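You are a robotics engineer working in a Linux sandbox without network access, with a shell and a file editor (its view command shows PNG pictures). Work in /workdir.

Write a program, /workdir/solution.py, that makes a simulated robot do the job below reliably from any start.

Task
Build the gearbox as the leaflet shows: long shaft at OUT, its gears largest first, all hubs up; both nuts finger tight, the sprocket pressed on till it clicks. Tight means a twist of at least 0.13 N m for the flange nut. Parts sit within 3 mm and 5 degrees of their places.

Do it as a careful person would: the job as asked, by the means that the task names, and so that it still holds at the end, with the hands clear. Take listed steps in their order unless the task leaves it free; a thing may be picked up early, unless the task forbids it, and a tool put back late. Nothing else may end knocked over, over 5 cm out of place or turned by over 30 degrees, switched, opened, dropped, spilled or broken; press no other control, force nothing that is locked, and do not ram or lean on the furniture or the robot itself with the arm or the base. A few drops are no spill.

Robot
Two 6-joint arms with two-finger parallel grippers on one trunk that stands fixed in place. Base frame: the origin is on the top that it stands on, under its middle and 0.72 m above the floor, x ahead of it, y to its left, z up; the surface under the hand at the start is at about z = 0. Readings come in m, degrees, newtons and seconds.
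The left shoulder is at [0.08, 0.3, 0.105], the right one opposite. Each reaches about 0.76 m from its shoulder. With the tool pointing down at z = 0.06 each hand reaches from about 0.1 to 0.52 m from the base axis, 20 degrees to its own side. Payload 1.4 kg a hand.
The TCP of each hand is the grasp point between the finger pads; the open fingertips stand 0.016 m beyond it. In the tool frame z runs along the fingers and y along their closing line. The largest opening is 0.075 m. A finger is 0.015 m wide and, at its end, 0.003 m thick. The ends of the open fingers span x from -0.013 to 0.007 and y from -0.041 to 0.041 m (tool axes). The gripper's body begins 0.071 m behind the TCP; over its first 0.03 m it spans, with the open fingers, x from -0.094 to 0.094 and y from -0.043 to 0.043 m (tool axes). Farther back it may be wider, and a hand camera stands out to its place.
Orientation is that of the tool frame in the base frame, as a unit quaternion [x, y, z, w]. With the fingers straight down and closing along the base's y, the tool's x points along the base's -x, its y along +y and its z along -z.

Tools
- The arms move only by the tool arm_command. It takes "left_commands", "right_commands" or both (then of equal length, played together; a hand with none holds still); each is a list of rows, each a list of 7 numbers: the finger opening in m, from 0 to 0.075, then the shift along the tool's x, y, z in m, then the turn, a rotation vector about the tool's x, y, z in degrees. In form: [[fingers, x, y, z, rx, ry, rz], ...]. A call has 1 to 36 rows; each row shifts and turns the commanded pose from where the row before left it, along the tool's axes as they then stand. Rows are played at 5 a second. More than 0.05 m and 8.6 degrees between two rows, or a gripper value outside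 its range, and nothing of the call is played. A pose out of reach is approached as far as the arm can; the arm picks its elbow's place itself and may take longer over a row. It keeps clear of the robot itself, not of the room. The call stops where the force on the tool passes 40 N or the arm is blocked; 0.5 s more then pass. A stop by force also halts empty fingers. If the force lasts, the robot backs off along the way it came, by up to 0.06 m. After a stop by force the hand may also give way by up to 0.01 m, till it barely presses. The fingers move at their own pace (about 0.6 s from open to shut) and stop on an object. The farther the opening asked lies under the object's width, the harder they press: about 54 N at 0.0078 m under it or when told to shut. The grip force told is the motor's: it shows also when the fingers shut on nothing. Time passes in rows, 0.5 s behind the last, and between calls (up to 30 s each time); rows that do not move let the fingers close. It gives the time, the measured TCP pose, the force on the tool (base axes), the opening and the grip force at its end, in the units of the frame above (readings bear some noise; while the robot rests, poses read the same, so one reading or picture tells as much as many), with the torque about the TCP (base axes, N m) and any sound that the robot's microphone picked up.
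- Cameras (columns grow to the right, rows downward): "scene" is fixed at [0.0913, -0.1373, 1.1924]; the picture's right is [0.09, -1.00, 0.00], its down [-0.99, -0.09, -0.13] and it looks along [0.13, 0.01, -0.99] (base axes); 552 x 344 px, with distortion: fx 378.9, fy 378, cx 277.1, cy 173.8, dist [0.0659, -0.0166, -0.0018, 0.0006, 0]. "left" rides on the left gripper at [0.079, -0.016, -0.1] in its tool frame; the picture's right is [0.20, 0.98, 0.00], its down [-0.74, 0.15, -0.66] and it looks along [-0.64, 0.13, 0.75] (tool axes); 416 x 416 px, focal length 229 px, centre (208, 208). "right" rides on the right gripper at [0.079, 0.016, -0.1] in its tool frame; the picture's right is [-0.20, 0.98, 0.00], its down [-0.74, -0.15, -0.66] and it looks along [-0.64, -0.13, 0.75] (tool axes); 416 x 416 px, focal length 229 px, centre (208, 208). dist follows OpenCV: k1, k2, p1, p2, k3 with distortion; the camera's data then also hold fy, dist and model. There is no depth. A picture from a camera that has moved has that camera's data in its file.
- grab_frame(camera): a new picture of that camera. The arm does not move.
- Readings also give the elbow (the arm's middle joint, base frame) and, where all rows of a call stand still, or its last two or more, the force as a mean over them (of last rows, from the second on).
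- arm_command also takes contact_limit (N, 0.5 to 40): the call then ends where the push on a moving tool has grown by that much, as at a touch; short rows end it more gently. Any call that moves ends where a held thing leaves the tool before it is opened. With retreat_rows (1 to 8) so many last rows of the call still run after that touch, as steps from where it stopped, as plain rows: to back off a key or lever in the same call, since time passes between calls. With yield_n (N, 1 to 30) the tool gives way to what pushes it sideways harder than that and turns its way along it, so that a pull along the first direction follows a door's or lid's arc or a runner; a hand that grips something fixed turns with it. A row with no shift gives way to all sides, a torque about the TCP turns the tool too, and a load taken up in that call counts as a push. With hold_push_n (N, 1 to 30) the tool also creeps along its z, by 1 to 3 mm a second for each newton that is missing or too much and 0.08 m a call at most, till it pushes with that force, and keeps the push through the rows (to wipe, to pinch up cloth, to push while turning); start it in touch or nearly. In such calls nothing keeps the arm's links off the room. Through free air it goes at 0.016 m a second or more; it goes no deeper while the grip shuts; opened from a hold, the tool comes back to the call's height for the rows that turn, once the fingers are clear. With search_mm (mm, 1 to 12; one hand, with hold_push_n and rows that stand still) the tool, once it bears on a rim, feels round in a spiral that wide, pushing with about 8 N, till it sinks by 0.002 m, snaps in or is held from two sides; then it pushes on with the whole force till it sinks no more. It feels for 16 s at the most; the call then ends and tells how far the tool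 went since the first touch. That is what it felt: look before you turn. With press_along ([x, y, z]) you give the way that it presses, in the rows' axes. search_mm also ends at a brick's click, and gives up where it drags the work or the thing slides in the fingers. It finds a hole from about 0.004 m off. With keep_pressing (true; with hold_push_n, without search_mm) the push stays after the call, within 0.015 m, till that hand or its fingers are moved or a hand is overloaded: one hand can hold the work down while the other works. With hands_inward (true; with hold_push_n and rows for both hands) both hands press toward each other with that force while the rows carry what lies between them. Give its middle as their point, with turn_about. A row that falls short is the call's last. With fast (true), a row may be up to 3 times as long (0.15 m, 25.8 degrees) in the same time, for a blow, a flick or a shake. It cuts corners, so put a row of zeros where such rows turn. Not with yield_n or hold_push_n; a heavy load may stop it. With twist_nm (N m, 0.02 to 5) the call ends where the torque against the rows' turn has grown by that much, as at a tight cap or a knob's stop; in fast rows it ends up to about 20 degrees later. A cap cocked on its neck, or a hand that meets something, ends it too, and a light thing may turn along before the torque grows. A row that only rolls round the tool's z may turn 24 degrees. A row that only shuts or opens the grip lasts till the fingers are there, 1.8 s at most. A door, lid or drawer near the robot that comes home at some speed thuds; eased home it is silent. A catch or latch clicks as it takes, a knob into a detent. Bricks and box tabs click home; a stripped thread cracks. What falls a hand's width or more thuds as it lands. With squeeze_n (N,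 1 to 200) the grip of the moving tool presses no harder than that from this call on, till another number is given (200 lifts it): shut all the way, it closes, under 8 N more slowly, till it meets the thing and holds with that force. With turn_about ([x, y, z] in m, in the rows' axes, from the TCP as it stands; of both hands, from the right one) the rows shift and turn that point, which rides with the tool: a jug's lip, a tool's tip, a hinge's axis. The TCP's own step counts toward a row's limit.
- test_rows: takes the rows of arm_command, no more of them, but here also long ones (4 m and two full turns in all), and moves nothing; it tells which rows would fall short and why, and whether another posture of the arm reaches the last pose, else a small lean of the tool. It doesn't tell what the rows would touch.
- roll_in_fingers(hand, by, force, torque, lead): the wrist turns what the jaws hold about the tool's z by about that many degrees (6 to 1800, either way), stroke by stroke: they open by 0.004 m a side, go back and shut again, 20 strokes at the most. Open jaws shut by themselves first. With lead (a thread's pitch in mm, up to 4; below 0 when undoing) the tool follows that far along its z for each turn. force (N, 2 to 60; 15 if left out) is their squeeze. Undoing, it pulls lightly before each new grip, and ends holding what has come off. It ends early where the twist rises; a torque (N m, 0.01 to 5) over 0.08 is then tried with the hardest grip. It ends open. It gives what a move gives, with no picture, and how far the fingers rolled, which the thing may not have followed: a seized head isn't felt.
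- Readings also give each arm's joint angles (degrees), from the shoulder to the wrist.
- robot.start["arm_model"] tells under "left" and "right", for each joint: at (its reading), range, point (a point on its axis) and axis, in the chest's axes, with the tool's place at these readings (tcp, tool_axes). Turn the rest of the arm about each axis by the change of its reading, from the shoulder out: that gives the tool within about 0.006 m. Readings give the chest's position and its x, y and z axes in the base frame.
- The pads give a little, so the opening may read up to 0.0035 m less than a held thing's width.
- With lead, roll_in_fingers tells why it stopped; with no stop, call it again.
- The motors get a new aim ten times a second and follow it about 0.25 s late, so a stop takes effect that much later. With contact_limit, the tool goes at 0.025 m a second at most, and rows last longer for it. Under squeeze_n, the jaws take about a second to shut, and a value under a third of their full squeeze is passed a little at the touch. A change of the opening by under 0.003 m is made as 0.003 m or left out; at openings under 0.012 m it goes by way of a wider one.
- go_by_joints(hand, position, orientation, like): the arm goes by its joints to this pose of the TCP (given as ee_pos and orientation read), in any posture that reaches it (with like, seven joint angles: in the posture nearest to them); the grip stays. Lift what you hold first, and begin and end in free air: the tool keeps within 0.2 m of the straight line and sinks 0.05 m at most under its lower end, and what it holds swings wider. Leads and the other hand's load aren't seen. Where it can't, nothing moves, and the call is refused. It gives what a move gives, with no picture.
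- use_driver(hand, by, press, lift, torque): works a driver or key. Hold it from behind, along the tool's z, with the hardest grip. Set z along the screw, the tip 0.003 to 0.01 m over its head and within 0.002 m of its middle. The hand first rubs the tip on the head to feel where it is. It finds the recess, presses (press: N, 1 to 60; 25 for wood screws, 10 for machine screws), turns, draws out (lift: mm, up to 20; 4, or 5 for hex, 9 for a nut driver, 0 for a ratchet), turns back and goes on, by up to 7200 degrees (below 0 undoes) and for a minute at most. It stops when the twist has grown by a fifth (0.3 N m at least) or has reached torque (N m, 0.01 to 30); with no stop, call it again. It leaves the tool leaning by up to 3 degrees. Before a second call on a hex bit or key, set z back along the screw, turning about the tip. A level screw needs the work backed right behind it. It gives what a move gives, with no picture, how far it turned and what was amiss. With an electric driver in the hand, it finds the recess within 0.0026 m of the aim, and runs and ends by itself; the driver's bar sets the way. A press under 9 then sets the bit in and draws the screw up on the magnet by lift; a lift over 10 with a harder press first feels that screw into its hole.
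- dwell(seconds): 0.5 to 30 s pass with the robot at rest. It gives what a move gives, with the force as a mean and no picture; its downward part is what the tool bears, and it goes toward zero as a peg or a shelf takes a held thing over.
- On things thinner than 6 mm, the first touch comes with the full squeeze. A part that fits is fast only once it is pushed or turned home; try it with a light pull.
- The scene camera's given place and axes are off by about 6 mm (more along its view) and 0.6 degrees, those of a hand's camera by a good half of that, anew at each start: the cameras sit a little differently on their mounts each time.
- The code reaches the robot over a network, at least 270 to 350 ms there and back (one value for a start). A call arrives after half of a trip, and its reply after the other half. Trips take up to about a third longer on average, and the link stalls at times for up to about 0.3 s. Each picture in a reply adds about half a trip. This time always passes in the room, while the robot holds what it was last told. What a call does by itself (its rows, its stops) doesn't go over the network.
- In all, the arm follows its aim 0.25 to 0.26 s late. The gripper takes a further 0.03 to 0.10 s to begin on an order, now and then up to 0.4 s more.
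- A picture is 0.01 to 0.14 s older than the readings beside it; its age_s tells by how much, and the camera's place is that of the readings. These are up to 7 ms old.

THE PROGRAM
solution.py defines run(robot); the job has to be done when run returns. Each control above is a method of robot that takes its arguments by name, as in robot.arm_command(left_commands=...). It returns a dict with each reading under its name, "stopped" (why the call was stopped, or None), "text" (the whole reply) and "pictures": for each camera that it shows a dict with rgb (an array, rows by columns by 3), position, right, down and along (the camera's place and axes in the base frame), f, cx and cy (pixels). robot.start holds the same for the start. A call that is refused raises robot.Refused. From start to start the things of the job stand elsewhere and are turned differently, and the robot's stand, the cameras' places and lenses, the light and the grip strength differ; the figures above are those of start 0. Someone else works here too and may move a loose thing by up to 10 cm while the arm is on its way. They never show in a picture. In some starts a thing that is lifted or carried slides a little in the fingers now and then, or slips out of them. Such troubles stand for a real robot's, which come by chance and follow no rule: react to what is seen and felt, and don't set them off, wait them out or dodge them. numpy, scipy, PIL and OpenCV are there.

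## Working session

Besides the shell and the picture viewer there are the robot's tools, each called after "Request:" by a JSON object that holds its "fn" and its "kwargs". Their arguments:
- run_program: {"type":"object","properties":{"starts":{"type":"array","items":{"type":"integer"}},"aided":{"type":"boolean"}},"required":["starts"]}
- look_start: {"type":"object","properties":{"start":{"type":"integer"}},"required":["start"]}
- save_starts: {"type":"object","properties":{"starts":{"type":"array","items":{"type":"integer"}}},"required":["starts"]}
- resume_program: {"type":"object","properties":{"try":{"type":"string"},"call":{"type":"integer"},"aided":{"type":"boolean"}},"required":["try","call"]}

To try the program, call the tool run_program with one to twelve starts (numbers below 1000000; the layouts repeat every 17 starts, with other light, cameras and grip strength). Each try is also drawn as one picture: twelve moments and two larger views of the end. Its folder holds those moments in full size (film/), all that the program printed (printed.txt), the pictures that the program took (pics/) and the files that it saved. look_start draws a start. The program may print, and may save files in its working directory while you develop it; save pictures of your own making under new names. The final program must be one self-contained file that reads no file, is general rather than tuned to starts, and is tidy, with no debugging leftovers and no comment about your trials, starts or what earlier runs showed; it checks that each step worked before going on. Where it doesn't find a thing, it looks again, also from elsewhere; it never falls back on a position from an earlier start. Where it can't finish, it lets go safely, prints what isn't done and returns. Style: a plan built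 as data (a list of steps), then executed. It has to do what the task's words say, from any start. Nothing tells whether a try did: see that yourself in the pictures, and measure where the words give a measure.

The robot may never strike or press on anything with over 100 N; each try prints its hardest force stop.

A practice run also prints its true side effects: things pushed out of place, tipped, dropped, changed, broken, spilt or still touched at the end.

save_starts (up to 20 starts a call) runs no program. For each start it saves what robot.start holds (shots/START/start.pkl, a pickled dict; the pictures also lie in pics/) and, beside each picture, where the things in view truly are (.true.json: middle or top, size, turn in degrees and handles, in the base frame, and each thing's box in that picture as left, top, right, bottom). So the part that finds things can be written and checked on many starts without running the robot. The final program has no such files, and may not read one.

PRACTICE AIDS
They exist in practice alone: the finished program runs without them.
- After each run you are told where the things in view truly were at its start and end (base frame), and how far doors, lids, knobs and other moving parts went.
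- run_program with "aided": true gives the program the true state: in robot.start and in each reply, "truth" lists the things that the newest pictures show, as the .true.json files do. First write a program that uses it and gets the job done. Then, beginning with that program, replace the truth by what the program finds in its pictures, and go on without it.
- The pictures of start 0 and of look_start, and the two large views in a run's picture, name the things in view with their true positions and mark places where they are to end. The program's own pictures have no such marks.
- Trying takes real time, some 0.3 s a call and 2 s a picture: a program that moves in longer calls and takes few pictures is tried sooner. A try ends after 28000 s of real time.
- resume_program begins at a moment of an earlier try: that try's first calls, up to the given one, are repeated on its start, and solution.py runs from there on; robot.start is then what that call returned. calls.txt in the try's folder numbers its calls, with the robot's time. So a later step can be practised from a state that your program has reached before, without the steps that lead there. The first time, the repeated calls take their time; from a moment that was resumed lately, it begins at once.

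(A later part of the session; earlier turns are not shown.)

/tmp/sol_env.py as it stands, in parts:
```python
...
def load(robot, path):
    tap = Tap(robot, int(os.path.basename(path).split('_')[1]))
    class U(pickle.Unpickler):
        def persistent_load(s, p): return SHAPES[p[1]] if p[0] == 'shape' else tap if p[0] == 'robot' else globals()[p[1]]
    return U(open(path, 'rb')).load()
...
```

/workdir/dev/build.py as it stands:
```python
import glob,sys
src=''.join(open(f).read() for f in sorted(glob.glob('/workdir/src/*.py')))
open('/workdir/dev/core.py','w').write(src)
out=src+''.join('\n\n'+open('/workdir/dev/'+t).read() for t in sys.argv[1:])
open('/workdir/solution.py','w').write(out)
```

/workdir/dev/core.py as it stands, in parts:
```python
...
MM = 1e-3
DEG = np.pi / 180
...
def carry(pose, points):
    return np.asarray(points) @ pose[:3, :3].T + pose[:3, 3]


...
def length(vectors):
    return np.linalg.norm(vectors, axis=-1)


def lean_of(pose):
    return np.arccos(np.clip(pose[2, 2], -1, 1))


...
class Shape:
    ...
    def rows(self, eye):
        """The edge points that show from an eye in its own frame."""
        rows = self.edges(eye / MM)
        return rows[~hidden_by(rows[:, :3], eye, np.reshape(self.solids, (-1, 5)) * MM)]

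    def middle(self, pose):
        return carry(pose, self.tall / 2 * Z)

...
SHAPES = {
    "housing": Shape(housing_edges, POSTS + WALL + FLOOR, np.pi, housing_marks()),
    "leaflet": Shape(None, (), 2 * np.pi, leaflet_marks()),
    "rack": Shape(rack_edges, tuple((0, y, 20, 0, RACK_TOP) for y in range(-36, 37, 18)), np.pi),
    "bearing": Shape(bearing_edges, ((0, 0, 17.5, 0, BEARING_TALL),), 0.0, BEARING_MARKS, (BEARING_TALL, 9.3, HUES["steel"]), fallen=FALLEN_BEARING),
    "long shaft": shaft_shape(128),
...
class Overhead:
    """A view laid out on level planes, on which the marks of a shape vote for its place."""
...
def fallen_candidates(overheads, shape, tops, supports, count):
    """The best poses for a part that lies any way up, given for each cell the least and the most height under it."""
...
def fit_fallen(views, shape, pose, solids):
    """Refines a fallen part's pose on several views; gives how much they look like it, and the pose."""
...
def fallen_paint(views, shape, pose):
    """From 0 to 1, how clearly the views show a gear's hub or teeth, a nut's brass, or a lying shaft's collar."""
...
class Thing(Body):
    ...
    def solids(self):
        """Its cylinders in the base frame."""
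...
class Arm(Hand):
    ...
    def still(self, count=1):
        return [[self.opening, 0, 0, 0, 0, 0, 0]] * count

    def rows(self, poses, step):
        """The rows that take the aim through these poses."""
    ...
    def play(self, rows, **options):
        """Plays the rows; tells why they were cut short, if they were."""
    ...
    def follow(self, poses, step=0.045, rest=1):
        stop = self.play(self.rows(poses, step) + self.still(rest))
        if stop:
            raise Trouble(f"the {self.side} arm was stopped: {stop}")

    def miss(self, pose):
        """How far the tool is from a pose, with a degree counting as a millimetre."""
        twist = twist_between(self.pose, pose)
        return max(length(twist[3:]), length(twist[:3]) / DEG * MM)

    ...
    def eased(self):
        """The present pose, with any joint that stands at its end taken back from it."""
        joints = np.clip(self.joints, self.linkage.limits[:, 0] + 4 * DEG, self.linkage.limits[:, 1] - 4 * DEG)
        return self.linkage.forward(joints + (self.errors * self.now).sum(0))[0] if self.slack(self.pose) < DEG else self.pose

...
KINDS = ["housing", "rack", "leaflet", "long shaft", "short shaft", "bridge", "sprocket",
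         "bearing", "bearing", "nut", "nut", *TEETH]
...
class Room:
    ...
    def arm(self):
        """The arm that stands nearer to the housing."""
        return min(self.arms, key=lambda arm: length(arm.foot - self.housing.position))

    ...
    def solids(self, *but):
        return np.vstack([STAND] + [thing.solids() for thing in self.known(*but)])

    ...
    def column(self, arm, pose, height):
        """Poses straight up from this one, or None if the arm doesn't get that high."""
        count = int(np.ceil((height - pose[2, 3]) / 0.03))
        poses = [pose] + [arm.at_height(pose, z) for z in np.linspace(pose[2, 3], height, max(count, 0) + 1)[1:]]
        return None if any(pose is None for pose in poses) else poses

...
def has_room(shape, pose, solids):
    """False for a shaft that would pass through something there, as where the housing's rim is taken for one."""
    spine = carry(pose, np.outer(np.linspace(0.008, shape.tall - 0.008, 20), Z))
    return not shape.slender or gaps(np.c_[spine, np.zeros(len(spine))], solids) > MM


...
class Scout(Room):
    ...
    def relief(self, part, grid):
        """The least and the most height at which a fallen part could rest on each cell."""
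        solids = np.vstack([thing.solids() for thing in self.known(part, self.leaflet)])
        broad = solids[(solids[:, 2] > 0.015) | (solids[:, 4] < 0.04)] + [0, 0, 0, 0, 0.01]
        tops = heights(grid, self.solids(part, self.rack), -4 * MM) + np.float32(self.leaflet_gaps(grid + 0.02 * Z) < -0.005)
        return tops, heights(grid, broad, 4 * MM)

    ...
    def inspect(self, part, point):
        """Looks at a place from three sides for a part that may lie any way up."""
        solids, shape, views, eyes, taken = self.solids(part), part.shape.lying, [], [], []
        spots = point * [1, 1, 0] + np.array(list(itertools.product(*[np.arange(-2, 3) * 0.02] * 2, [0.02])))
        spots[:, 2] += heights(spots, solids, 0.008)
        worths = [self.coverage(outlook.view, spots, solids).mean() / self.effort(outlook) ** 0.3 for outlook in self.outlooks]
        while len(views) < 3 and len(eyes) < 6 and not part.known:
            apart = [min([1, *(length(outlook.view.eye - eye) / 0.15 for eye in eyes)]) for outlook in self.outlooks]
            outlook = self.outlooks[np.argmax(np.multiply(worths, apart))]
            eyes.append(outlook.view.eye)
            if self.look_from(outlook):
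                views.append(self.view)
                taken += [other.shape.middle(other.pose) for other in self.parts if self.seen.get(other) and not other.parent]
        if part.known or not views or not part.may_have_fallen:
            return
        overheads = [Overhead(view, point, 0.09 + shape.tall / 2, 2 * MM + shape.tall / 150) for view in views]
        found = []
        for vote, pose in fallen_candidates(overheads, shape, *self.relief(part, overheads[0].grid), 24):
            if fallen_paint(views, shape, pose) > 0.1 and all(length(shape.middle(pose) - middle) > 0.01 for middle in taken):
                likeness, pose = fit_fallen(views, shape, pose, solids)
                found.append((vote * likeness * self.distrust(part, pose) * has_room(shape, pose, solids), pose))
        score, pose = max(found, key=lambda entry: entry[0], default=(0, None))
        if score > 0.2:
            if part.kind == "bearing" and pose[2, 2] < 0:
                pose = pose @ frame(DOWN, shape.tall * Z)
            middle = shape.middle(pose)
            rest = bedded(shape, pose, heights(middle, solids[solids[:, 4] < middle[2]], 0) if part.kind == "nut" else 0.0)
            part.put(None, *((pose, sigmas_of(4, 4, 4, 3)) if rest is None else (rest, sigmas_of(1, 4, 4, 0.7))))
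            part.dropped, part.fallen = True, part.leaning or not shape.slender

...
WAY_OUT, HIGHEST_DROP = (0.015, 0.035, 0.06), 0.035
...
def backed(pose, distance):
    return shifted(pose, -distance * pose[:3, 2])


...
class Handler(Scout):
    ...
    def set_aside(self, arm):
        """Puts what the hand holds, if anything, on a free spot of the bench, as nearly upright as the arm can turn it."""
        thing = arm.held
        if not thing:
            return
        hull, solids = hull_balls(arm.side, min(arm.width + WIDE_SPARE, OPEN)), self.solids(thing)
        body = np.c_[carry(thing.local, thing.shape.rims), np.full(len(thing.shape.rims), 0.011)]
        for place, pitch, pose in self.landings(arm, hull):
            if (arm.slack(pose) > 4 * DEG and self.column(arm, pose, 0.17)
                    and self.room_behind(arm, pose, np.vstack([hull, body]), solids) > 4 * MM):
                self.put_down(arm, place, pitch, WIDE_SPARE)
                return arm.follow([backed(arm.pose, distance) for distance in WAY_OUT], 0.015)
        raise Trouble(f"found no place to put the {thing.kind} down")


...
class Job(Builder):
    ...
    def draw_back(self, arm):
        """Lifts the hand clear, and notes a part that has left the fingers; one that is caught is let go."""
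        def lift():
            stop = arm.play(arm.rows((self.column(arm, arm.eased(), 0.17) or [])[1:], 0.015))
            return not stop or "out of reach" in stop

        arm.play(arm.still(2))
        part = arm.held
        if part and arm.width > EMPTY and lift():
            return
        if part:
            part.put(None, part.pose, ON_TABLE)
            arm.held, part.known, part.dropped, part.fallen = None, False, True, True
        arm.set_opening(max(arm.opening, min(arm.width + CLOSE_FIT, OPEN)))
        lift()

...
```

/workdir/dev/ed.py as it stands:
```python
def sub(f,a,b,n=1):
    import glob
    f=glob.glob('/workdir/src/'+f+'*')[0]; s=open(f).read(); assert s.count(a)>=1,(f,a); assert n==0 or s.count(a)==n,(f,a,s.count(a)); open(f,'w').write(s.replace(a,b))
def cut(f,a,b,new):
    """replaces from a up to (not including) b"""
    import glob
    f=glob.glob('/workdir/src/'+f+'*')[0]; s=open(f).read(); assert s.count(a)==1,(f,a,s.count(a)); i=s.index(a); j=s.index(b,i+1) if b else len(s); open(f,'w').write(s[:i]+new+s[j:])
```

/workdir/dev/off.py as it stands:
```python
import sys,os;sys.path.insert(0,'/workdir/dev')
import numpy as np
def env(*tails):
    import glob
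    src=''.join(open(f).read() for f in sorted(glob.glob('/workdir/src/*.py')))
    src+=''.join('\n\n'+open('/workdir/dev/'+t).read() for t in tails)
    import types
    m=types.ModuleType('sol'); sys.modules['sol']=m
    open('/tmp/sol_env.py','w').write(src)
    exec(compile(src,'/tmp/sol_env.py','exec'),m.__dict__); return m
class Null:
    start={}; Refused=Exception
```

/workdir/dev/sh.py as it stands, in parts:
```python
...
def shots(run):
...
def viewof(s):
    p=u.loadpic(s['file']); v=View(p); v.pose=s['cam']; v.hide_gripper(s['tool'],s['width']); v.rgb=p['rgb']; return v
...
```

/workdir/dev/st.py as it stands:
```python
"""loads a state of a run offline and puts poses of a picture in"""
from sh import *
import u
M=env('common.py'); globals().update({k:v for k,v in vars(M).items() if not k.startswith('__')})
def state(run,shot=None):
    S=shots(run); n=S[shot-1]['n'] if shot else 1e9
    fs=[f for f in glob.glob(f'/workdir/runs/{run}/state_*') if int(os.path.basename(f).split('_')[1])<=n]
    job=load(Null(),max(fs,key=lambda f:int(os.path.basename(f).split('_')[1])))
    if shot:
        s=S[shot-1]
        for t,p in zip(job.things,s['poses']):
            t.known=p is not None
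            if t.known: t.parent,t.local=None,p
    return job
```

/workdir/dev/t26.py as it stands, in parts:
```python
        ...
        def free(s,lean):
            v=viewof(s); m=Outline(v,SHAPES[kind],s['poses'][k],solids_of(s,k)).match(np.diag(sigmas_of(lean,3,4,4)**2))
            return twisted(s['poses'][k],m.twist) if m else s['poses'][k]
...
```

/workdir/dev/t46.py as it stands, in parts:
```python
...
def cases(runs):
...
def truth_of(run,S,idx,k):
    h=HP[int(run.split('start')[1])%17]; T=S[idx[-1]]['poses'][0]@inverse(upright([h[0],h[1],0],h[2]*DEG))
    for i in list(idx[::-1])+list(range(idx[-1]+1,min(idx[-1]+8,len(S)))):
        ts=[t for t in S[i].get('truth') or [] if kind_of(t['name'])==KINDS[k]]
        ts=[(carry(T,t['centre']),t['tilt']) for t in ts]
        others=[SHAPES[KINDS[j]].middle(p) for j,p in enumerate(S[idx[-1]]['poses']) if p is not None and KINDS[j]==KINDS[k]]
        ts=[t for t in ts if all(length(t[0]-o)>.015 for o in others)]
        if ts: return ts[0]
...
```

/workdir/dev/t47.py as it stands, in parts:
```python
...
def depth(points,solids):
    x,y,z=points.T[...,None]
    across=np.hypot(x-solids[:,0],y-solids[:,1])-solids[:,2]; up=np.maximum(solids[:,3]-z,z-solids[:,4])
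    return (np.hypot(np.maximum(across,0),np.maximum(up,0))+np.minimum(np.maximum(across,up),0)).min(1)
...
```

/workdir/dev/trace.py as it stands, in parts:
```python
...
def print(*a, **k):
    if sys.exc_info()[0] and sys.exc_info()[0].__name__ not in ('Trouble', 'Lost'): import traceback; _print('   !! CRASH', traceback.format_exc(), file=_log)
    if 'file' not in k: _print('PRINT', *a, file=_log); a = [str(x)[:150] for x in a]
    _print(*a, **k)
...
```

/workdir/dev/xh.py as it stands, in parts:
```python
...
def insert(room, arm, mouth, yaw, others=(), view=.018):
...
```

```bash
cd /workdir && grep -n "^def fallen_candidates" src/c_vision.py && sed -n '/^def rests/,$p' src/c_vision.py | head -5; awk '/fallen parts|^def fallen_|^def lying_/{p=1} p' src/c_vision.py; sed -n '/^def gear_shape/,/^TEETH/p' src/b_shapes.py
```

```text
326:def fallen_candidates(overheads, shape, tops, supports, count):
def fallen_candidates(overheads, shape, tops, supports, count):
    """The best poses for a part that lies any way up, given for each cell the least and the most height under it."""
    first, rims, found, chosen = overheads[0], shape.rims[::2], [], []
    for attitude in attitudes(shape):
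        points = carry(attitude, rims)
        lowest = -points[:, 2].min()
        low, high = (first.resting(heights, points) - lowest for heights in (tops, supports))
        marks = [overhead.marks_of(shape, shifted(attitude, lowest * Z)) for overhead in overheads]
        for rise in np.arange(0, high.max() + LAYER / 2, LAYER):
            votes = sum(overhead.votes(own, upright(rise * Z)) for overhead, own in zip(overheads, marks)) / len(overheads)
            votes *= (rise > low - 4 * MM) & (rise < high + 4 * MM)
            found += [(votes[peak], shifted(attitude, first.grid[peak] + (lowest + rise) * Z)) for peak in peaks_of(votes * (votes > 0.3), 15, 3)]
    for vote, pose in sorted(found, key=lambda entry: -entry[0])[:3000]:
        alike = [other for _, other in chosen if length(shape.middle(other) - shape.middle(pose)) < 0.02]
        if len(chosen) < count and len(alike) < 4 and all(other[:3, 2] @ pose[:3, 2] < 0.9 for other in alike):
            chosen.append((vote, pose))
    return chosen


def fit_fallen(views, shape, pose, solids):
    """Refines a fallen part's pose on several views; gives how much they look like it, and the pose."""
    lean = 3 if shape.slender else 8
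    spread, noise = np.diag(sigmas_of(lean, lean, 2.5, 2) ** 2), np.diag(sigmas_of(0.5, 0.5, 1.5, 1.5) ** 2)
    for narrowing in (1, 4):
        matches = [Outline(view, shape, pose, solids).match(spread / narrowing + noise, 1) for view in views]
        information, target = np.linalg.inv(spread / narrowing), np.zeros(6)
        for match in filter(None, matches):
            damping = np.linalg.inv(np.eye(6) + match.information @ noise)
            information, target = information + damping @ match.information, target + damping @ match.target
        pose = grounded(shape, twisted(pose, np.linalg.solve(information, target)))
    return sum(match.score for match in filter(None, matches)) / len(views) * fallen_paint(views, shape, pose), pose


def fallen_paint(views, shape, pose):
    """From 0 to 1, how clearly the views show a gear's hub or teeth, a nut's brass, or a lying shaft's collar."""
    if shape.teeth:
        return max(max(view.paint_match(shape, pose), view.teeth_match(shape, pose)) for view in views)
    if shape.slender and lean_of(pose) > 30 * DEG:
        return min(0.45 + 1.5 * np.mean([view.collar_match(pose) for view in views]), 1)
    return max(view.paint_match(shape, pose) for view in views) if shape.fallen is FALLEN_NUT else 1.0


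def bedded(shape, pose, ground):
    """The pose in which a round part rests on level ground at that height, if this one is near to it; else None."""
    (_, _, radii, feet, tops), centre = np.transpose(shape.solids) * MM, shape.centre
    pitches = lean_of(pose) + np.linspace(-1, 1, 41) * (7 if shape.slender else 12) * DEG
    energy = ground + (np.outer(abs(np.sin(pitches)), np.tile(radii, 2)) + np.outer(np.cos(pitches), centre - np.r_[feet, tops])).max(1)
    for index in np.flatnonzero((energy[1:-1] < energy[:-2]) & (energy[1:-1] <= energy[2:])) + 1:
        rest = frame(turn(heading(pose[:3, 2]) * Z) @ turn(pitches[index] * Y))
        rest = shifted(rest, (shape.middle(pose) - shape.middle(rest)) * [1, 1, 0] + (energy[index] - centre * rest[2, 2]) * Z)
        if length(shape.middle(rest) - shape.middle(pose)) < 6.5 * MM:
            return rest
    return None


def grounded(shape, pose):
    """The pose, raised if the thing would lie under the bench's top."""
    return shifted(pose, max(-carry(pose, shape.rims)[:, 2].min(), 0) * Z)
def gear_shape(colour, teeth):
    marks = [ring(GEAR_TALL, HUB, TINTS[colour], 2), ring(GEAR_TALL, 8.85, -TINTS[colour], 2), ring(8, 1.25 * teeth + 1, STEEL + DARK / 2, 4)]
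    return Shape(gear_edges(colour), ((0, 0, 1.25 * (teeth + 2), 0, TEETH_TALL), (0, 0, HUB, TEETH_TALL, GEAR_TALL)), 0.0,
                 np.vstack(marks), (GEAR_TALL - 1.5, 11, HUES[colour]), teeth,
                 fallen_edges([(0, TEETH_TALL, 1.25 * teeth + 1, METAL + DARK / 2), (TEETH_TALL, GEAR_TALL, HUB, TINTS[colour])],
                              [(GEAR_TALL, 1, 8.85, -TINTS[colour]), (0, -1, 7.7, STEP)]))


TEETH = {"small red gear": 14, "large red gear": 26, "small yellow gear": 16, "large yellow gear": 24,
```

```bash
cd /workdir && sed -n 176,200p runs/038_start22/log.txt | cut -c1-200; grep -n "^KINDS" -A2 src/*.py
```

```text
  382 look l90 [] 
  382 adopt large blue gear True [245.5 508. ]
  384 look l91 [] 
  384 adopt large blue gear True [244.8 508. ]
  384 adopt small yellow gear True [372.8 442. ]
  386 look l92 [] 
  386 adopt large green gear True [258.5 227.3]
  386 inspect small red gear at [320.  320.1   0. ] -> True fallen True lean 167 [308.5 277.3  12.1] true [307. 279.] z[ 0. 19.] tilt 180 yaw 24.0
  388 look l93 [True] small red gear [  -2.1 -174.9    3.7  -84.4  120.3   19.2] at [314.  279.2  18.9] true [307. 279.] z[ 0. 19.] tilt 180 yaw 24.0
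  390 look l94 [True] small red gear [  -2.2 -175.6    2.9  -83.7  120.7   19.2] at [314.7 279.6  18.8] true [307. 279.] z[ 0. 19.] tilt 180 yaw 24.0
  394 pick_fallen left small red gear w 38.4 lean 173 alpha -127 at [309.1 281.3  38.3] true [302. 281.] z[28. 49.] tilt 179 yaw 24.0
  396 look l95 [True] small red gear [ 56.  -78.9  55.  -95.8 173.   39.5] at [302.5 331.9  39.1] true [297. 324.] z[19. 66.] tilt 97 yaw 124.0
  400 put_down [300. 320.   0.] yaw 75 pitch -92 tilt 34
  403 look l96 [] 
  403 adopt large blue gear True [246.5 507.9]
  405 look l97 [] 
  405 adopt large blue gear True [243.4 506.6]
  407 look l98 [] 
  407 inspect small red gear at [301.1 321.1   0. ] -> True fallen True lean 167 [294.9 288.1  12.2] 
  409 look l99 [True] small red gear [  -1.6 -174.5   -4.8  -99.   126.2   19.7] at [299.6 285.2  19.3] 
  412 look l100 [True] small red gear [  -1.5 -175.2   -5.4  -98.4  125.5   19.3] at [300.2 284.4  18.9] 
  416 pick_fallen left small red gear w 38.6 lean 172 alpha -127 at [296.6 284.   39.5] true [291. 287.] z[30. 50.] tilt 179 yaw 97.0
  418 look l101 [True] small red gear [ 58.1 -80.2  54.1 -96.6 171.9  37.1] at [301.9 330.9  36.7] true [296. 322.] z[10. 67.] tilt 98 yaw 172.0
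  422 put_down [300. 320.   0.] yaw 75 pitch -92 tilt 37
  425 look l102 [] 
src/f_room.py:5:KINDS = ["housing", "rack", "leaflet", "long shaft", "short shaft", "bridge", "sprocket",
src/f_room.py-6-         "bearing", "bearing", "nut", "nut", *TEETH]
src/f_room.py-7-MAST = [[0, 0, 0.055, 0, 0.03], [0, 0, 0.048, 0, 0.11]] + [[0.025 - 0.36 * z, 0, 0.036, z - 0.03, z + 0.03] for z in np.arange(0.12, 0.6, 0.05)]
```

```bash
cd /workdir && sed -n 84,89p runs/038_start19/log.txt | cut -c1-100; cat dev/t46.py; grep -n "^def attitudes" -A12 src/c_vision.py; grep -n "def shaft_shape" -A12 src/b_shapes.py
```

```text
PRINT short shaft on the IN side: injected drop
  156 look l42 [] 
  158 look l43 [] 
  160 look l44 [] 
  160 adopt small yellow gear True [297.6 416.9]
  160 inspect short shaft at [526.8 394.9 119.6] -> False fallen True lean 15 [515.5 387.2 170. ] tr
"""replays the inspections of runs; stores candidates"""
from st import *
import re
def cases(runs):
    for run in runs:
        L=open(f'/workdir/runs/{run}/log.txt').read().split('\n'); S=shots(run)
        for l in L:
            m=re.match(r'\s+(\d+) inspect (.*?) at \[(.*?)\] -> (\w+) fallen (\w+) lean (\d+)',l)
            if not m: continue
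            n,kind=int(m[1]),m[2]; idx=[i for i,s in enumerate(S) if s['n']<=n][-3:]
            ks=[k for k,name in enumerate(KINDS) if name==kind and all(S[i].get('poses',[0]*30)[k] is None for i in idx)]
            if not ks: continue
            yield run,n,ks[0],idx,np.array(m[3].split(),float)*MM
HP={0:(.395,-.24,0),1:(.395,-.24,0),7:(.395,-.24,0),16:(.395,-.24,0),9:(.3927,.1163,-45),14:(.322,.1163,-45),13:(.378,-.173,45)}
for k in (2,4,5,6,8,10): HP[k]=(.395,.16,0)
for k in (3,11,12,15): HP[k]=(.345,.11,0)
def truth_of(run,S,idx,k):
    h=HP[int(run.split('start')[1])%17]; T=S[idx[-1]]['poses'][0]@inverse(upright([h[0],h[1],0],h[2]*DEG))
    for i in list(idx[::-1])+list(range(idx[-1]+1,min(idx[-1]+8,len(S)))):
        ts=[t for t in S[i].get('truth') or [] if kind_of(t['name'])==KINDS[k]]
        ts=[(carry(T,t['centre']),t['tilt']) for t in ts]
        others=[SHAPES[KINDS[j]].middle(p) for j,p in enumerate(S[idx[-1]]['poses']) if p is not None and KINDS[j]==KINDS[k]]
        ts=[t for t in ts if all(length(t[0]-o)>.015 for o in others)]
        if ts: return ts[0]
if __name__=='__main__':
    runs=sorted(os.path.basename(d) for p in sys.argv[2:] for d in glob.glob('/workdir/runs/'+p+'*'))
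    f="/tmp/t46_%s.pkl"%sys.argv[1]; out=pickle.load(open(f,"rb")) if os.path.exists(f) else []; done={(o["run"],o["n"]) for o in out}
    for c,(run,n,k,idx,at) in enumerate(cases(runs)):
        if c%2!=int(sys.argv[1]) or (run,n) in done: continue
        S=shots(run); job=state(run,idx[-1]+1); part=job.things[k]; shape=part.shape.lying
        if length((at-job.housing.position)[:2])>.2: continue
        V=[viewof(S[i]) for i in idx]; solids=job.solids(part)
        O=[Overhead(v,at,.09+shape.tall/2,2*MM+shape.tall/150) for v in V]
        C=[]
        for vote,pose in fallen_candidates(O,shape,*job.relief(part,O[0].grid),40):
            if fallen_paint(V,shape,pose)>.1: C.append((float(vote),*fit_fallen(V,shape,pose,solids)))
            else: C.append((float(vote),0,pose))
        out.append(dict(run=run,n=n,k=k,idx=idx,at=at,C=C,truth=truth_of(run,S,idx,k),solids=solids,housing=job.housing.pose))
        print(run,n,KINDS[k],len(C),flush=True)
        pickle.dump(out,open('/tmp/t46_%s.pkl'%sys.argv[1],'wb'))
317:def attitudes(shape):
318-    """Poses of a round part about its middle, with its axis in all directions that it could fall into."""
319-    pitches, step = (np.r_[0, 52:133:10], 4) if shape.slender else (np.arange(0, 181, 15), 15)
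320-    for pitch in pitches * DEG:
321-        for yaw in np.linspace(0, 2 * np.pi, int(360 / step * np.sin(pitch)) + 1, endpoint=False):
322-            axes = turn(yaw * Z) @ turn(pitch * Y)
323-            yield frame(axes, -axes[:, 2] * shape.tall / 2)
324-
325-
326-def fallen_candidates(overheads, shape, tops, supports, count):
327-    """The best poses for a part that lies any way up, given for each cell the least and the most height under it."""
328-    first, rims, found, chosen = overheads[0], shape.rims[::2], [], []
329-    for attitude in attitudes(shape):
271:def shaft_shape(tall):
272-    """Its marks and paint are those of a shaft that stands in the rack."""
273-    return Shape(shaft_edges(tall), ((0, 0, SHAFT_RADIUS, 0, tall - 1.5), (0, 0, 12, SHAFT_PIN, COLLAR_TOP)), 0.0,
274-                 ring(RACK_FOOT + COLLAR_TOP, 12, STEEL - RED, 2.5), (RACK_TOP, 17, HUES["wood"]),
275-                 fallen=fallen_edges([(0, tall, SHAFT_RADIUS, METAL), (SHAFT_PIN, COLLAR_TOP, 12.2, METAL)]))
276-
277-
278-def gear_shape(colour, teeth):
279-    marks = [ring(GEAR_TALL, HUB, TINTS[colour], 2), ring(GEAR_TALL, 8.85, -TINTS[colour], 2), ring(8, 1.25 * teeth + 1, STEEL + DARK / 2, 4)]
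280-    return Shape(gear_edges(colour), ((0, 0, 1.25 * (teeth + 2), 0, TEETH_TALL), (0, 0, HUB, TEETH_TALL, GEAR_TALL)), 0.0,
281-                 np.vstack(marks), (GEAR_TALL - 1.5, 11, HUES[colour]), teeth,
282-                 fallen_edges([(0, TEETH_TALL, 1.25 * teeth + 1, METAL + DARK / 2), (TEETH_TALL, GEAR_TALL, HUB, TINTS[colour])],
283-                              [(GEAR_TALL, 1, 8.85, -TINTS[colour]), (0, -1, 7.7, STEP)]))
```

```bash
cd /workdir && python dev/sh.py 3 208 1.0 038_start19:42:n:0 038_start19:43:n:0 038_start19:44:n:0; ls /tmp/t46*; cat dev/t47.py
```

```text
/tmp/t46_0.pkl
/tmp/t46_1.pkl
/tmp/t46_1a.pkl
from st import *
O=[o for i in (0,1) for o in pickle.load(open('/tmp/t46_%d.pkl'%i,'rb'))]
O.sort(key=lambda o:(o['run'],o['n']))
def depth(points,solids):
    x,y,z=points.T[...,None]
    across=np.hypot(x-solids[:,0],y-solids[:,1])-solids[:,2]; up=np.maximum(solids[:,3]-z,z-solids[:,4])
    return (np.hypot(np.maximum(across,0),np.maximum(up,0))+np.minimum(np.maximum(across,up),0)).min(1)
def feats(shape,pose,solids):
    d=depth(carry(pose,shape.rims),solids)
    ax=depth(carry(pose,np.outer(np.linspace(.008,shape.tall-.008,20),Z)),solids)-.0075 if shape.slender else d
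    return (d<-.0015).mean(),ax.min()*1e3,(ax<-.004).mean()
if __name__=='__main__':
  for o in O:
    shape=SHAPES[KINDS[o['k']]]; t=o['truth']
    C=sorted([c for c in o['C'] if c[1]>0],key=lambda c:-c[0]*c[1])
    def right(c): return t is not None and length(shape.middle(c[2])-t[0])<.013 and (abs(lean_of(c[2])/DEG-t[1])<30 or KINDS[o['k']]=='bearing')
    def f(c): return '%.2f in%.2f d%.0f'%(c[0]*c[1],*feats(shape,c[2],o['solids'])[:2])
    good=[c for c in C if right(c)][:1]; bad=[c for c in C if not right(c) and c[0]*c[1]>.17][:2]
    if o['run'].endswith('22') and o['n']>660 : t='floor'
    if good or bad: print(o['run'][9:],o['n'],KINDS[o['k']][:9],'?' if t is None else '','| good',*map(f,good),'| bad',' ; '.join(map(f,bad)))
```

View /workdir/v/b.png

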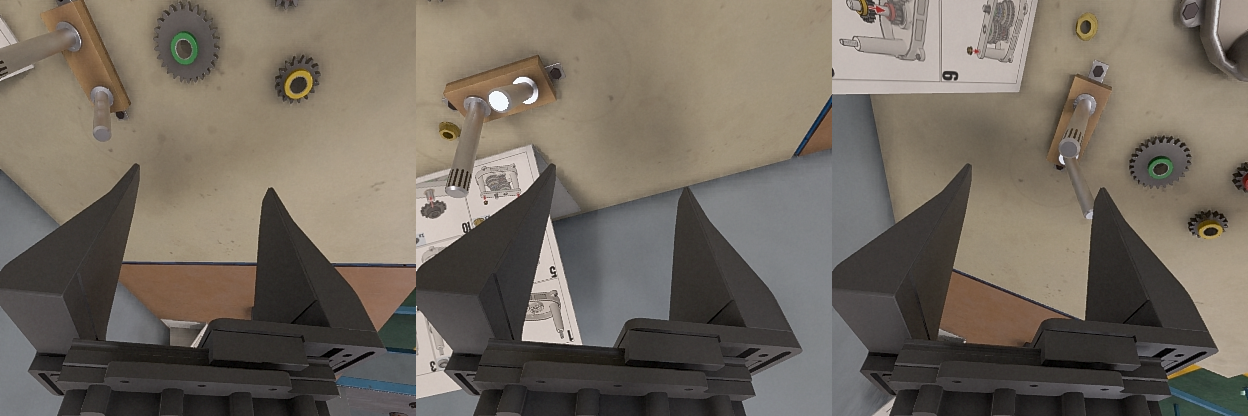

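```bash
cd /workdir && cat > /tmp/e3.py <<'E'
import sys; sys.path.insert(0,'/workdir/dev')
from ed import *
sub('c_vision','np.r_[0, 52:133:10]','np.r_[0, 12:133:10]')
sub('c_vision','np.linspace(-1, 1, 41) * (7 if shape.slender else 12) * DEG','np.linspace(-1, 1, 61) * (7 if shape.slender else 19) * DEG')
sub('c_vision','''    for index in np.flatnonzero((energy[1:-1] < energy[:-2]) & (energy[1:-1] <= energy[2:])) + 1:
''','''    hollows = np.flatnonzero((energy[1:-1] < energy[:-2]) & (energy[1:-1] <= energy[2:])) + 1
    for index in sorted(hollows, key=lambda index: abs(pitches[index] - lean_of(pose))):
''')
sub('g_search','has_room(shape, pose, solids), pose))','has_room(shape, pose, self.solids(part, self.rack)), pose))')
sub('e_arm','''    def miss(self, pose):''','''    def withdraw(self, poses):
        """Follows these poses as far as they are in reach; tells whether the way was free."""
        stop = self.play(self.rows(poses, 0.015))
        return not stop or "out of reach" in stop

    def miss(self, pose):''')
sub('h_handling','return arm.follow([backed(arm.pose, distance) for distance in WAY_OUT], 0.015)','arm.withdraw([backed(arm.pose, distance) for distance in WAY_OUT])\n                return')
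cut('j_plan','        def lift():','        arm.play(arm.still(2))','''        def lift():
            return arm.withdraw((self.column(arm, arm.eased(), 0.17) or [])[1:])

''')
E
python /tmp/e3.py; python dev/build.py; cd dev; cat > t50.py <<'E'
"""t50.py part nparts runs... : replays shaft inspections"""
from t46 import *
runs=sorted(os.path.basename(d) for p in sys.argv[3:] for d in glob.glob('/workdir/runs/'+p+'*'))
out=[]
for c,(run,n,k,idx,at) in enumerate([c for c in cases(runs) if 'shaft' in KINDS[c[2]]]):
    if c%int(sys.argv[2])!=int(sys.argv[1]): continue
    S=shots(run); job=state(run,idx[-1]+1); part=job.things[k]; shape=part.shape.lying
    V=[viewof(S[i]) for i in idx]; solids=job.solids(part)
    O=[Overhead(v,at,.09+shape.tall/2,2*MM+shape.tall/150) for v in V]
    C=[]
    for vote,pose in fallen_candidates(O,shape,*job.relief(part,O[0].grid),24):
        if fallen_paint(V,shape,pose)>.1: C.append((float(vote),*fit_fallen(V,shape,pose,solids)))
    out.append(dict(run=run,n=n,k=k,idx=idx,at=at,C=C,truth=truth_of(run,S,idx,k),solids=job.solids(part,job.rack),rack=job.rack.solids(),housing=job.housing.pose))
    print(run,n,KINDS[k],len(C),flush=True)
    pickle.dump(out,open('/tmp/t50_%s.pkl'%sys.argv[1],'wb'))
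E
export OMP_NUM_THREADS=1 OPENBLAS_NUM_THREADS=1; for i in 0 1; do nohup python t50.py $i 2 038_ 037_start22 036_ > /tmp/t50_$i.txt 2>&1 & done; sleep 240; cat /tmp/t50_?.txt
```

```text
036_start19 152 short shaft 24
036_start19 251 long shaft 24
036_start19 314 long shaft 24
036_start22 176 short shaft 24
036_start22 262 long shaft 24
036_start19 230 long shaft 24
036_start19 288 long shaft 24
036_start19 337 long shaft 24
036_start22 186 short shaft 24
036_start22 268 long shaft 24
036_start24 218 short shaft 24
```

```bash
cd /workdir && G='DROP|inspect|pick_fallen|put_down|PRINT|~~|CRASH|^=='; grep -nE "$G" runs/038_start24/log.txt | cut -c1-200 | awk '/== nut/{p=1} p' | head -24; grep -nE "$G|lies_home|press" runs/038_start24/log.txt | cut -c1-200 | head -24
```

```text
358:== nut on the IN side 1819.0 call 789
363:  802 put_down [ 220. -120.    0.] yaw 55 pitch 0 tilt 24
367:   ~~ 813 {'heard': 'thud'} None [ 356.1 -220.5  170.4] [-1.4  0.3 -1.5] [-1.2  3.3]
368:DROP nut in [ 355.2 -220.1   -0.6] true [ 354. -242.] z[11. 23.] tilt 180 yaw -49.0
369:PRINT nut on the IN side: injected drop
374:  827 inspect nut at [ 358.3 -223.1  149.6] -> True fallen True lean 149 [ 368.7 -234.2   18.7] true [ 354. -242.] z[11. 23.] tilt 180 yaw -49.0
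376:   !! 829 pick_fallen the nut is not where it was
377:PRINT nut on the IN side: the nut is not where it was
381:  840 inspect nut at [ 365.6 -234.6   23.9] -> True fallen True lean 180 [ 366.  -234.    16.9] true [ 354. -242.] z[11. 23.] tilt 180 yaw -49.0
384:   ~~ 845 {'stopped in row 3 (right hand)': 'the force on the tool passed its limit at 40 N (the readings are from after the stop); the'} stopped in row 3 (right hand): the force on the tool passe
385:   !! 845 pick_fallen the right arm was stopped: stopped in row 3 (right hand): the force on the tool passed its limit at 40 N (the readings are from after the stop); the commanded pose is now the
386:PRINT nut on the IN side: the right arm was stopped: stopped in row 3 (right hand): the force on the tool passed its limit at 40 N (the readings are from after the stop); the commanded pose is now
389:   !! 860 pick_fallen the fingers did not close on the nut as they should
390:PRINT nut on the IN side: the fingers did not close on the nut as they should
394:  874 inspect nut at [ 369.  -234.2   23.1] -> True fallen True lean 180 [ 370.6 -223.6   16.9] true [ 359. -231.] z[11. 23.] tilt 180 yaw -46.0
397:   ~~ 880 {'stopped in row 4 (right hand)': 'the force on the tool passed its limit at 50 N (the readings are from after the stop); the'} stopped in row 4 (right hand): the force on the tool passe
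398:   !! 880 pick_fallen the right arm was stopped: stopped in row 4 (right hand): the force on the tool passed its limit at 50 N (the readings are from after the stop); the commanded pose is now the
399:PRINT nut on the IN side: the right arm was stopped: stopped in row 4 (right hand): the force on the tool passed its limit at 50 N (the readings are from after the stop); the commanded pose is now
402:  894 pick_fallen right nut w 19.7 lean 179 alpha -132 at [ 369.3 -224.7   44.3] true [ 357. -232.] z[38. 50.] tilt 179 yaw -46.0
404:  899 put_down [ 280. -200.    0.] yaw 105 pitch -92 tilt 41
408:  906 inspect nut at [ 279.4 -200.2    0. ] -> True fallen True lean 92 [ 288.  -202.1   10.4] true [ 276. -208.] z[-4. 23.] tilt 101 yaw 145.0
411:   !! 911 pick_fallen the nut is not where it was
412:PRINT nut on the IN side: the nut is not where it was
416:  923 inspect nut at [ 288.4 -190.7    5.5] -> True fallen True lean 107 [ 288.2 -202.9    8.9] true [ 276. -208.] z[-4. 23.] tilt 101 yaw 145.0
46:== bearing on the OUT side 191.6 call 59
51:  77 put_down [260.   0.   0.] yaw -60 pitch 0 tilt 24
60:  101 lies_home False
61:  108 press [ -9.2 -34.4  29.5]
63:  109 lies_home False
64:  116 press [ -6.8 -36.3  29.5]
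66:  117 lies_home False
67:  122 press [ -5.9 -36.9  29.5]
69:  123 lies_home False
70:  127 press [ -5.  -37.3  29.5]
72:  128 lies_home False
73:  135 press [ -5.  -37.3  29.5]
75:  136 lies_home False
76:  141 press [ -2.6 -38.1  29.5]
77:PRINT bearing on the OUT side: the bearing does not lie flat in its seat
79:  147 lies_home False
80:  154 press [ -3.6 -37.9  29.5]
82:  155 lies_home False
83:  161 press [ 13.6 -22.   29.5]
85:  162 lies_home False
86:  166 press [-13.  -26.   29.5]
88:  167 lies_home True
89:== bearing on the IN side 412.2 call 167
94:  182 put_down [260.   0.   0.] yaw -60 pitch 0 tilt 1
```

```bash
cd /workdir; ps aux | grep t50 | grep -v grep | wc -l; cat /tmp/t50_?.txt | wc -l; grep -c "def withdraw" src/e_arm.py; sed -n 54,88p runs/038_start24/log.txt | cut -c1-170
```

```text
2
36
1
  88 close_on right bearing w 33.6 tilt 0 yaw 60 at [262.2   0.7   0.2]
  91 look r29 [True] bearing [  1.1   0.1 -53.    2.2 -22.6  41.8] at [ 412.3 -255.2   41.6] true [ 397. -263.] z[41. 52.] tilt 0 yaw -123.0
  95 look r30 [True] bearing [  0.1   0.2 -52.9  -0.3 -25.3  27.9] at [ 409.8 -258.    27.7] true [ 394. -266.] z[27. 39.] tilt 1 yaw -123.0
  96 push aim 19.5 got [ -0.   -0.1 -52.9  -1.8 -25.1  24.3] F [ 1.5 -0.1  2.4]
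  97 push aim 13.5 got [  0.1  -0.6 -52.8  -0.1 -25.2  21.8] F [3.  0.2 6.3]
  101 look r31 [True] bearing [-12.7   4.8 -52.6   0.1 -25.2  19.5] at [ 410.1 -258.    19.2] true [ 395. -265.] z[15. 36.] tilt 14 yaw -123.0
  101 lies_home False
  108 press [ -9.2 -34.4  29.5]
  109 look r32 [True] bearing [ -8.6   1.2 -52.6   0.3 -25.1  20. ] at [ 410.2 -258.1   19.7] true [ 395. -265.] z[17. 34.] tilt 9 yaw -124.0
  109 lies_home False
  116 press [ -6.8 -36.3  29.5]
  117 look r33 [True] bearing [ -7.9   0.5 -52.4   0.2 -25.   20. ] at [ 410.  -258.1   19.7] true [ 395. -265.] z[17. 34.] tilt 9 yaw -124.0
  117 lies_home False
  122 press [ -5.9 -36.9  29.5]
  123 look r34 [True] bearing [ -7.8  -0.1 -52.2   0.2 -25.1  20.2] at [ 409.9 -258.2   19.9] true [ 395. -265.] z[17. 34.] tilt 8 yaw -124.0
  123 lies_home False
  127 press [ -5.  -37.3  29.5]
  128 look r35 [True] bearing [ -8.   -0.1 -52.    0.2 -25.1  20.1] at [ 409.9 -258.3   19.8] true [ 395. -265.] z[17. 34.] tilt 8 yaw -124.0
  128 lies_home False
  135 press [ -5.  -37.3  29.5]
  136 look r36 [True] bearing [ -7.   -1.4 -51.8   0.3 -25.1  20.2] at [ 409.9 -258.3   19.9] true [ 395. -265.] z[17. 34.] tilt 8 yaw -124.0
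  136 lies_home False
  141 press [ -2.6 -38.1  29.5]
PRINT bearing on the OUT side: the bearing does not lie flat in its seat
  147 look r37 [True] bearing [ -6.8  -0.8 -51.6   0.3 -25.   19.6] at [ 409.8 -258.3   19.3] true [ 395. -265.] z[17. 34.] tilt 7 yaw -124.0
  147 lies_home False
  154 press [ -3.6 -37.9  29.5]
  155 look r38 [True] bearing [  4.   -5.2 -51.4   0.2 -24.9  20.9] at [ 409.7 -258.3   20.6] true [ 395. -265.] z[17. 34.] tilt 7 yaw -125.0
  155 lies_home False
  161 press [ 13.6 -22.   29.5]
  162 look r39 [True] bearing [ -2.4   4.4 -51.6   0.1 -25.   19.2] at [ 409.5 -258.3   18.9] true [ 395. -265.] z[17. 32.] tilt 6 yaw -123.0
  162 lies_home False
  166 press [-13.  -26.   29.5]
  167 look r40 [True] bearing [  0.5   0.5 -51.7   0.1 -25.   16.9] at [ 409.5 -258.4   16.6] true [ 395. -265.] z[16. 27.] tilt 0 yaw -123.0
  167 lies_home True
```

```bash
cd /workdir && sed -n 404,450p runs/038_start24/log.txt | grep -v adopt | cut -c1-190
```

```text
  899 put_down [ 280. -200.    0.] yaw 105 pitch -92 tilt 41
  902 look r196 [] 
  904 look r197 [] 
  906 look r198 [] 
  906 inspect nut at [ 279.4 -200.2    0. ] -> True fallen True lean 92 [ 288.  -202.1   10.4] true [ 276. -208.] z[-4. 23.] tilt 101 yaw 145.0
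  908 look r199 [True] nut [  70.    70.1  -68.9 -118.4   44.2    6. ] at [ 288.5 -190.5    5.4] true [ 276. -208.] z[-4. 23.] tilt 101 yaw 145.0
  911 look r200 [False] nut [  70.    70.1  -68.9 -118.6   44.     6.2] at [ 288.4 -190.7    5.5] true [ 276. -208.] z[-4. 23.] tilt 101 yaw 145.0
   !! 911 pick_fallen the nut is not where it was
PRINT nut on the IN side: the nut is not where it was
  918 look r201 [] 
  920 look r202 [] 
  923 look r203 [] 
  923 inspect nut at [ 288.4 -190.7    5.5] -> True fallen True lean 107 [ 288.2 -202.9    8.9] true [ 276. -208.] z[-4. 23.] tilt 101 yaw 145.0
  925 look r204 [True] nut [  79.7   81.3  -60.6 -119.9   37.8   11.1] at [ 287.2 -196.9   10.4] true [ 276. -208.] z[-4. 23.] tilt 101 yaw 145.0
  928 look r205 [False] nut [  79.8   81.3  -60.6 -119.9   37.7   11.1] at [ 287.2 -197.    10.4] true [ 276. -208.] z[-4. 23.] tilt 101 yaw 145.0
   !! 928 pick_fallen the nut is not where it was
PRINT nut on the IN side: the nut is not where it was
  935 look r206 [] 
  938 look r207 [] 
  941 look r208 [] 
  941 inspect nut at [ 287.2 -197.    10.4] -> True fallen True lean 38 [ 287.6 -201.9   11.2] true [ 276. -208.] z[-4. 23.] tilt 101 yaw 145.0
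  944 look l209 [True] nut [ -44.    36.4   94.3 -116.8   26.1    6.1] at [ 290.6 -208.5    5.5] true [ 276. -208.] z[-4. 23.] tilt 101 yaw 145.0
  947 look l210 [True] nut [ -45.7   38.4   93.4 -117.1   26.9    7. ] at [ 290.3 -207.8    6.3] true [ 276. -208.] z[-4. 23.] tilt 101 yaw 145.0
  954 pick_fallen left nut w 19.0 lean 53 alpha -15 at [ 288.6 -202.5   42.1] true [ 274. -207.] z[27. 54.] tilt 101 yaw 147.0
  957 look l211 [True] nut [  -2.     2.6 -120.9 -183.2  216.6   19.6] at [219.6 -19.7  18.9] true [210. -22.] z[ 9. 32.] tilt 153 yaw 74.0
  961 put_down [220. -20.   0.] yaw -120 pitch 0 tilt 15
  967 look r212 [False] nut [  -0.     0.  -120.8 -182.9  217.3    0.7] at [219.9 -18.9   0. ] 
PRINT nut on the IN side: the nut is not where it was
  974 look r213 [] 
  976 look r214 [] 
  978 look r215 [] 
  978 inspect nut at [219.9 -18.9   0. ] -> True fallen True lean 180 [218.4 -18.2   6. ] 
  981 look r216 [True] nut [ -90.5  155.4   -0.  -187.4  222.9   12.3] at [215.3 -13.6  11.6] 
  984 look r217 [True] nut [ -90.5  155.4    0.1 -188.   224.1   12.2] at [214.6 -12.4  11.5] 
  987 pick_fallen right nut w 19.7 lean 179 alpha -136 at [213.1 -13.6  36.3] true [208. -22.] z[30. 42.] tilt 179 yaw 70.0
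  990 look r218 [True] nut [ -25.7  -88.   -25.8 -179.9  254.7   31.6] at [222.   18.5  31. ] true [212.  16.] z[19. 49.] tilt 93 yaw -119.0
  994 put_down [220.  20.   0.] yaw -30 pitch -92 tilt 43
  998 look r219 [] 
  998 inspect nut at [221.   19.8   0. ] -> True fallen False lean 0 [209.4  28.8   6. ] true [200.  25.] z[ 0. 12.] tilt 180 yaw -86.0
  1000 look r220 [False] nut [  -0.     0.   -27.3 -192.2  265.3    0.7] at [209.4  28.8   0. ] true [200.  25.] z[ 0. 12.] tilt 180 yaw -86.0
PRINT nut on the IN side: the nut is not where it was
  1007 look r221 [] 
  1009 look r222 [] 
  1011 look r223 [] 
  1011 inspect nut at [209.4  28.8   0. ] -> True fallen True lean 180 [209.1  31.6   6. ] true [200.  25.] z[ 0. 12.] tilt 180 yaw -86.0
  1013 look r224 [True] nut [ -84.6  158.8    0.6 -194.2  267.8   12.9] at [207.4  31.2  12.2] true [200.  25.] z[ 0. 12.] tilt 180 yaw -86.0
```

```bash
cd /workdir/dev && sleep 420; cat /tmp/t50_?.txt | wc -l; ps aux | grep t50 | grep -v grep | wc -l; cat > t51.py <<'E'
from t47 import *
O=[o for i in (0,1) for o in pickle.load(open('/tmp/t50_%d.pkl'%i,'rb'))]
O.sort(key=lambda o:(o['run'],o['n']))
def feats(shape,pose,solids,rack):
    sp=carry(pose,np.outer(np.linspace(.004,shape.tall-.004,21),Z))
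    d=depth(sp,solids)-.0075; e=np.minimum(np.minimum(d,depth(sp,rack)-.0075),sp[:,2]-.0075)
    return d[1:-1].min()*1e3,e[:11].min()*1e3,e[10:].min()*1e3
for o in O:
    shape=SHAPES[KINDS[o['k']]]; t=o['truth']
    C=sorted([c for c in o['C'] if c[1]>0],key=lambda c:-c[0]*c[1])
    def right(c): return t is not None and length(shape.middle(c[2])-t[0])<.016 and abs(lean_of(c[2])/DEG-t[1])<30
    def f(c): return '%.2f L%.0f d%.0f s%.0f,%.0f'%(c[0]*c[1],lean_of(c[2])/DEG,*feats(shape,c[2],o['solids'],o['rack']))
    good=[c for c in C if right(c)][:1]; bad=[c for c in C if not right(c) and c[0]*c[1]>.19][:2]
    if good or bad: print(o['run'][:3],o['run'][9:],o['n'],KINDS[o['k']][:1],'?' if t is None else '','| good',*map(f,good),'| bad',' ; '.join(map(f,bad)))
E
python t51.py
```

```text
57
2
036 19 152 s  | good 0.42 L105 d12 s-0,1 | bad 
036 19 230 l  | good 0.40 L89 d-1 s-1,0 | bad 0.26 L88 d-8 s-6,-8 ; 0.24 L26 d-4 s-6,33
036 19 251 l  | good 0.41 L85 d-5 s-5,2 | bad 0.24 L84 d-9 s-9,-8 ; 0.21 L50 d-6 s-6,17
036 19 288 l  | good 0.31 L92 d21 s3,0 | bad 
036 19 314 l  | good 0.32 L90 d22 s4,4 | bad 
036 19 337 l  | good 0.25 L98 d35 s9,0 | bad 
036 22 176 s  | good | bad 0.24 L0 d-13 s-13,-13
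036 22 186 s  | good 0.34 L94 d2 s-2,0 | bad 0.21 L86 d-10 s-10,7 ; 0.20 L101 d-1 s-3,1
036 22 262 l  | good | bad 0.21 L32 d-7 s-10,25 ; 0.19 L21 d2 s-3,9
036 22 276 l  | good 0.31 L103 d0 s-0,2 | bad 
036 24 218 s  | good 0.48 L84 d3 s2,3 | bad 0.24 L95 d-10 s-10,-9 ; 0.23 L71 d-6 s-6,0
036 24 295 l  | good 0.51 L102 d27 s4,1 | bad 0.23 L65 d37 s-2,37 ; 0.21 L62 d30 s-16,26
036 24 339 l  | good 0.28 L92 d21 s3,1 | bad 
036 26 285 s  | good 0.38 L82 d1 s3,1 | bad 0.27 L78 d-8 s-9,-0 ; 0.19 L38 d-7 s-8,14
036 26 361 l  | good 0.39 L82 d-1 s-2,-1 | bad 0.25 L31 d-6 s-8,9 ; 0.24 L76 d-9 s-9,4
036 28 199 s  | good 0.32 L106 d2 s1,1 | bad 0.27 L24 d4 s-16,13 ; 0.25 L22 d2 s-5,17
036 28 225 s  | good 0.31 L91 d25 s4,3 | bad 
036 28 294 l  | good | bad 0.23 L9 d-1 s-6,32 ; 0.21 L89 d-11 s-11,-11
036 28 335 l  | good | bad 0.25 L89 d-11 s-11,-11 ; 0.23 L84 d-11 s-10,-11
036 28 355 l  | good | bad 0.26 L41 d-9 s-9,19 ; 0.25 L82 d-11 s-11,-10
036 30 127 s  | good 0.45 L94 d0 s-4,-0 | bad 0.27 L29 d0 s-2,22 ; 0.27 L28 d-1 s-5,37
036 30 165 s  | good 0.37 L92 d30 s3,1 | bad 
036 30 206 s  | good 0.27 L95 d-3 s-3,-3 | bad 0.23 L88 d-11 s-10,-11 ; 0.22 L92 d-11 s-11,-11
036 30 231 s  | good 0.40 L92 d32 s3,1 | bad 0.20 L67 d48 s1,20
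036 30 289 l  | good 0.27 L91 d1 s3,1 | bad 
036 30 314 l  | good 0.35 L91 d16 s4,3 | bad 
037 22 253 s  | good 0.43 L103 d25 s2,1 | bad 0.26 L1 d-13 s-13,-13
037 22 276 s  | good 0.36 L102 d24 s2,1 | bad 
037 22 296 s  | good 0.36 L95 d25 s3,0 | bad 
037 22 317 s  | good 0.38 L95 d23 s5,0 | bad 
037 22 337 s  | good 0.40 L92 d24 s3,1 | bad 
037 22 360 s  | good 0.39 L91 d27 s4,4 | bad 
037 22 379 s  | good 0.29 L93 d32 s3,1 | bad 
037 22 443 l  | good | bad 0.22 L16 d-4 s-10,9 ; 0.21 L22 d-9 s-9,21
037 22 458 l  | good 0.19 L95 d4 s1,0 | bad 0.21 L89 d-11 s-11,-11 ; 0.21 L28 d3 s0,47
037 22 466 l  | good 0.29 L92 d3 s-1,1 | bad 0.19 L33 d-7 s-11,23
037 22 489 l  | good 0.26 L94 d13 s5,0 | bad 
037 22 510 l  | good 0.24 L95 d10 s6,1 | bad 0.21 L76 d-8 s-8,-5 ; 0.20 L92 d-10 s-10,-9
037 22 518 l  | good 0.30 L91 d12 s4,3 | bad 0.20 L88 d-11 s-11,-9
037 22 537 l  | good 0.37 L93 d4 s3,0 | bad 0.19 L91 d-8 s-7,-8
037 22 559 l  | good 0.28 L94 d2 s5,0 | bad 
037 22 567 l  | good | bad 0.22 L91 d-11 s-10,-11 ; 0.21 L82 d-11 s-11,-11
037 22 575 l  | good 0.36 L91 d2 s4,1 | bad 
037 22 597 l  | good 0.25 L93 d-4 s4,-5 | bad 0.21 L91 d-8 s-6,-8
037 22 619 l  | good 0.31 L92 d-1 s3,-2 | bad 
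037 22 632 l  | good 0.26 L92 d-1 s3,-1 | bad 
037 22 645 l  | good 0.23 L91 d4 s4,3 | bad 0.21 L94 d-11 s-11,-10 ; 0.21 L80 d-9 s-9,-8
037 22 651 l  | good 0.29 L92 d4 s3,2 | bad 0.27 L85 d-11 s-10,-11 ; 0.24 L93 d-11 s-10,-11
037 22 720 l  | good | bad 0.20 L86 d-11 s-11,-10
037 22 732 l  | good | bad 0.21 L24 d2 s-3,10 ; 0.19 L74 d-9 s-9,-5
037 22 739 l  | good 0.36 L91 d4 s3,2 | bad 0.19 L93 d-11 s-8,-11
```

```bash
cd /workdir/dev && sleep 540; ps aux | grep t50 | grep -v grep | wc -l; python t51.py | grep ^038
```

```text
2
038 19 160 s  | good 0.12 L32 d36 s-2,39 | bad 0.25 L1 d-14 s-14,-13
038 19 211 s  | good | bad 0.24 L41 d-5 s-9,28 ; 0.24 L24 d-6 s-11,34
038 19 237 s  | good | bad 0.23 L39 d-8 s-9,26 ; 0.20 L87 d-11 s-11,-10
038 19 256 s  | good | bad 0.22 L90 d82 s7,6
038 19 266 s  | good | bad 0.24 L91 d83 s5,4
038 19 277 s  | good | bad 0.24 L97 d79 s9,3 ; 0.21 L77 d78 s5,16
038 19 311 s  | good 0.39 L27 d37 s-10,34 | bad 
038 19 322 s  | good 0.37 L27 d38 s-10,33 | bad 0.26 L0 d-13 s-13,-13
038 19 369 s  | good | bad 0.24 L33 d-4 s-8,33 ; 0.22 L91 d-7 s-6,-7
038 19 405 s  | good | bad 0.21 L50 d-2 s-5,28 ; 0.21 L50 d-1 s-4,28
```

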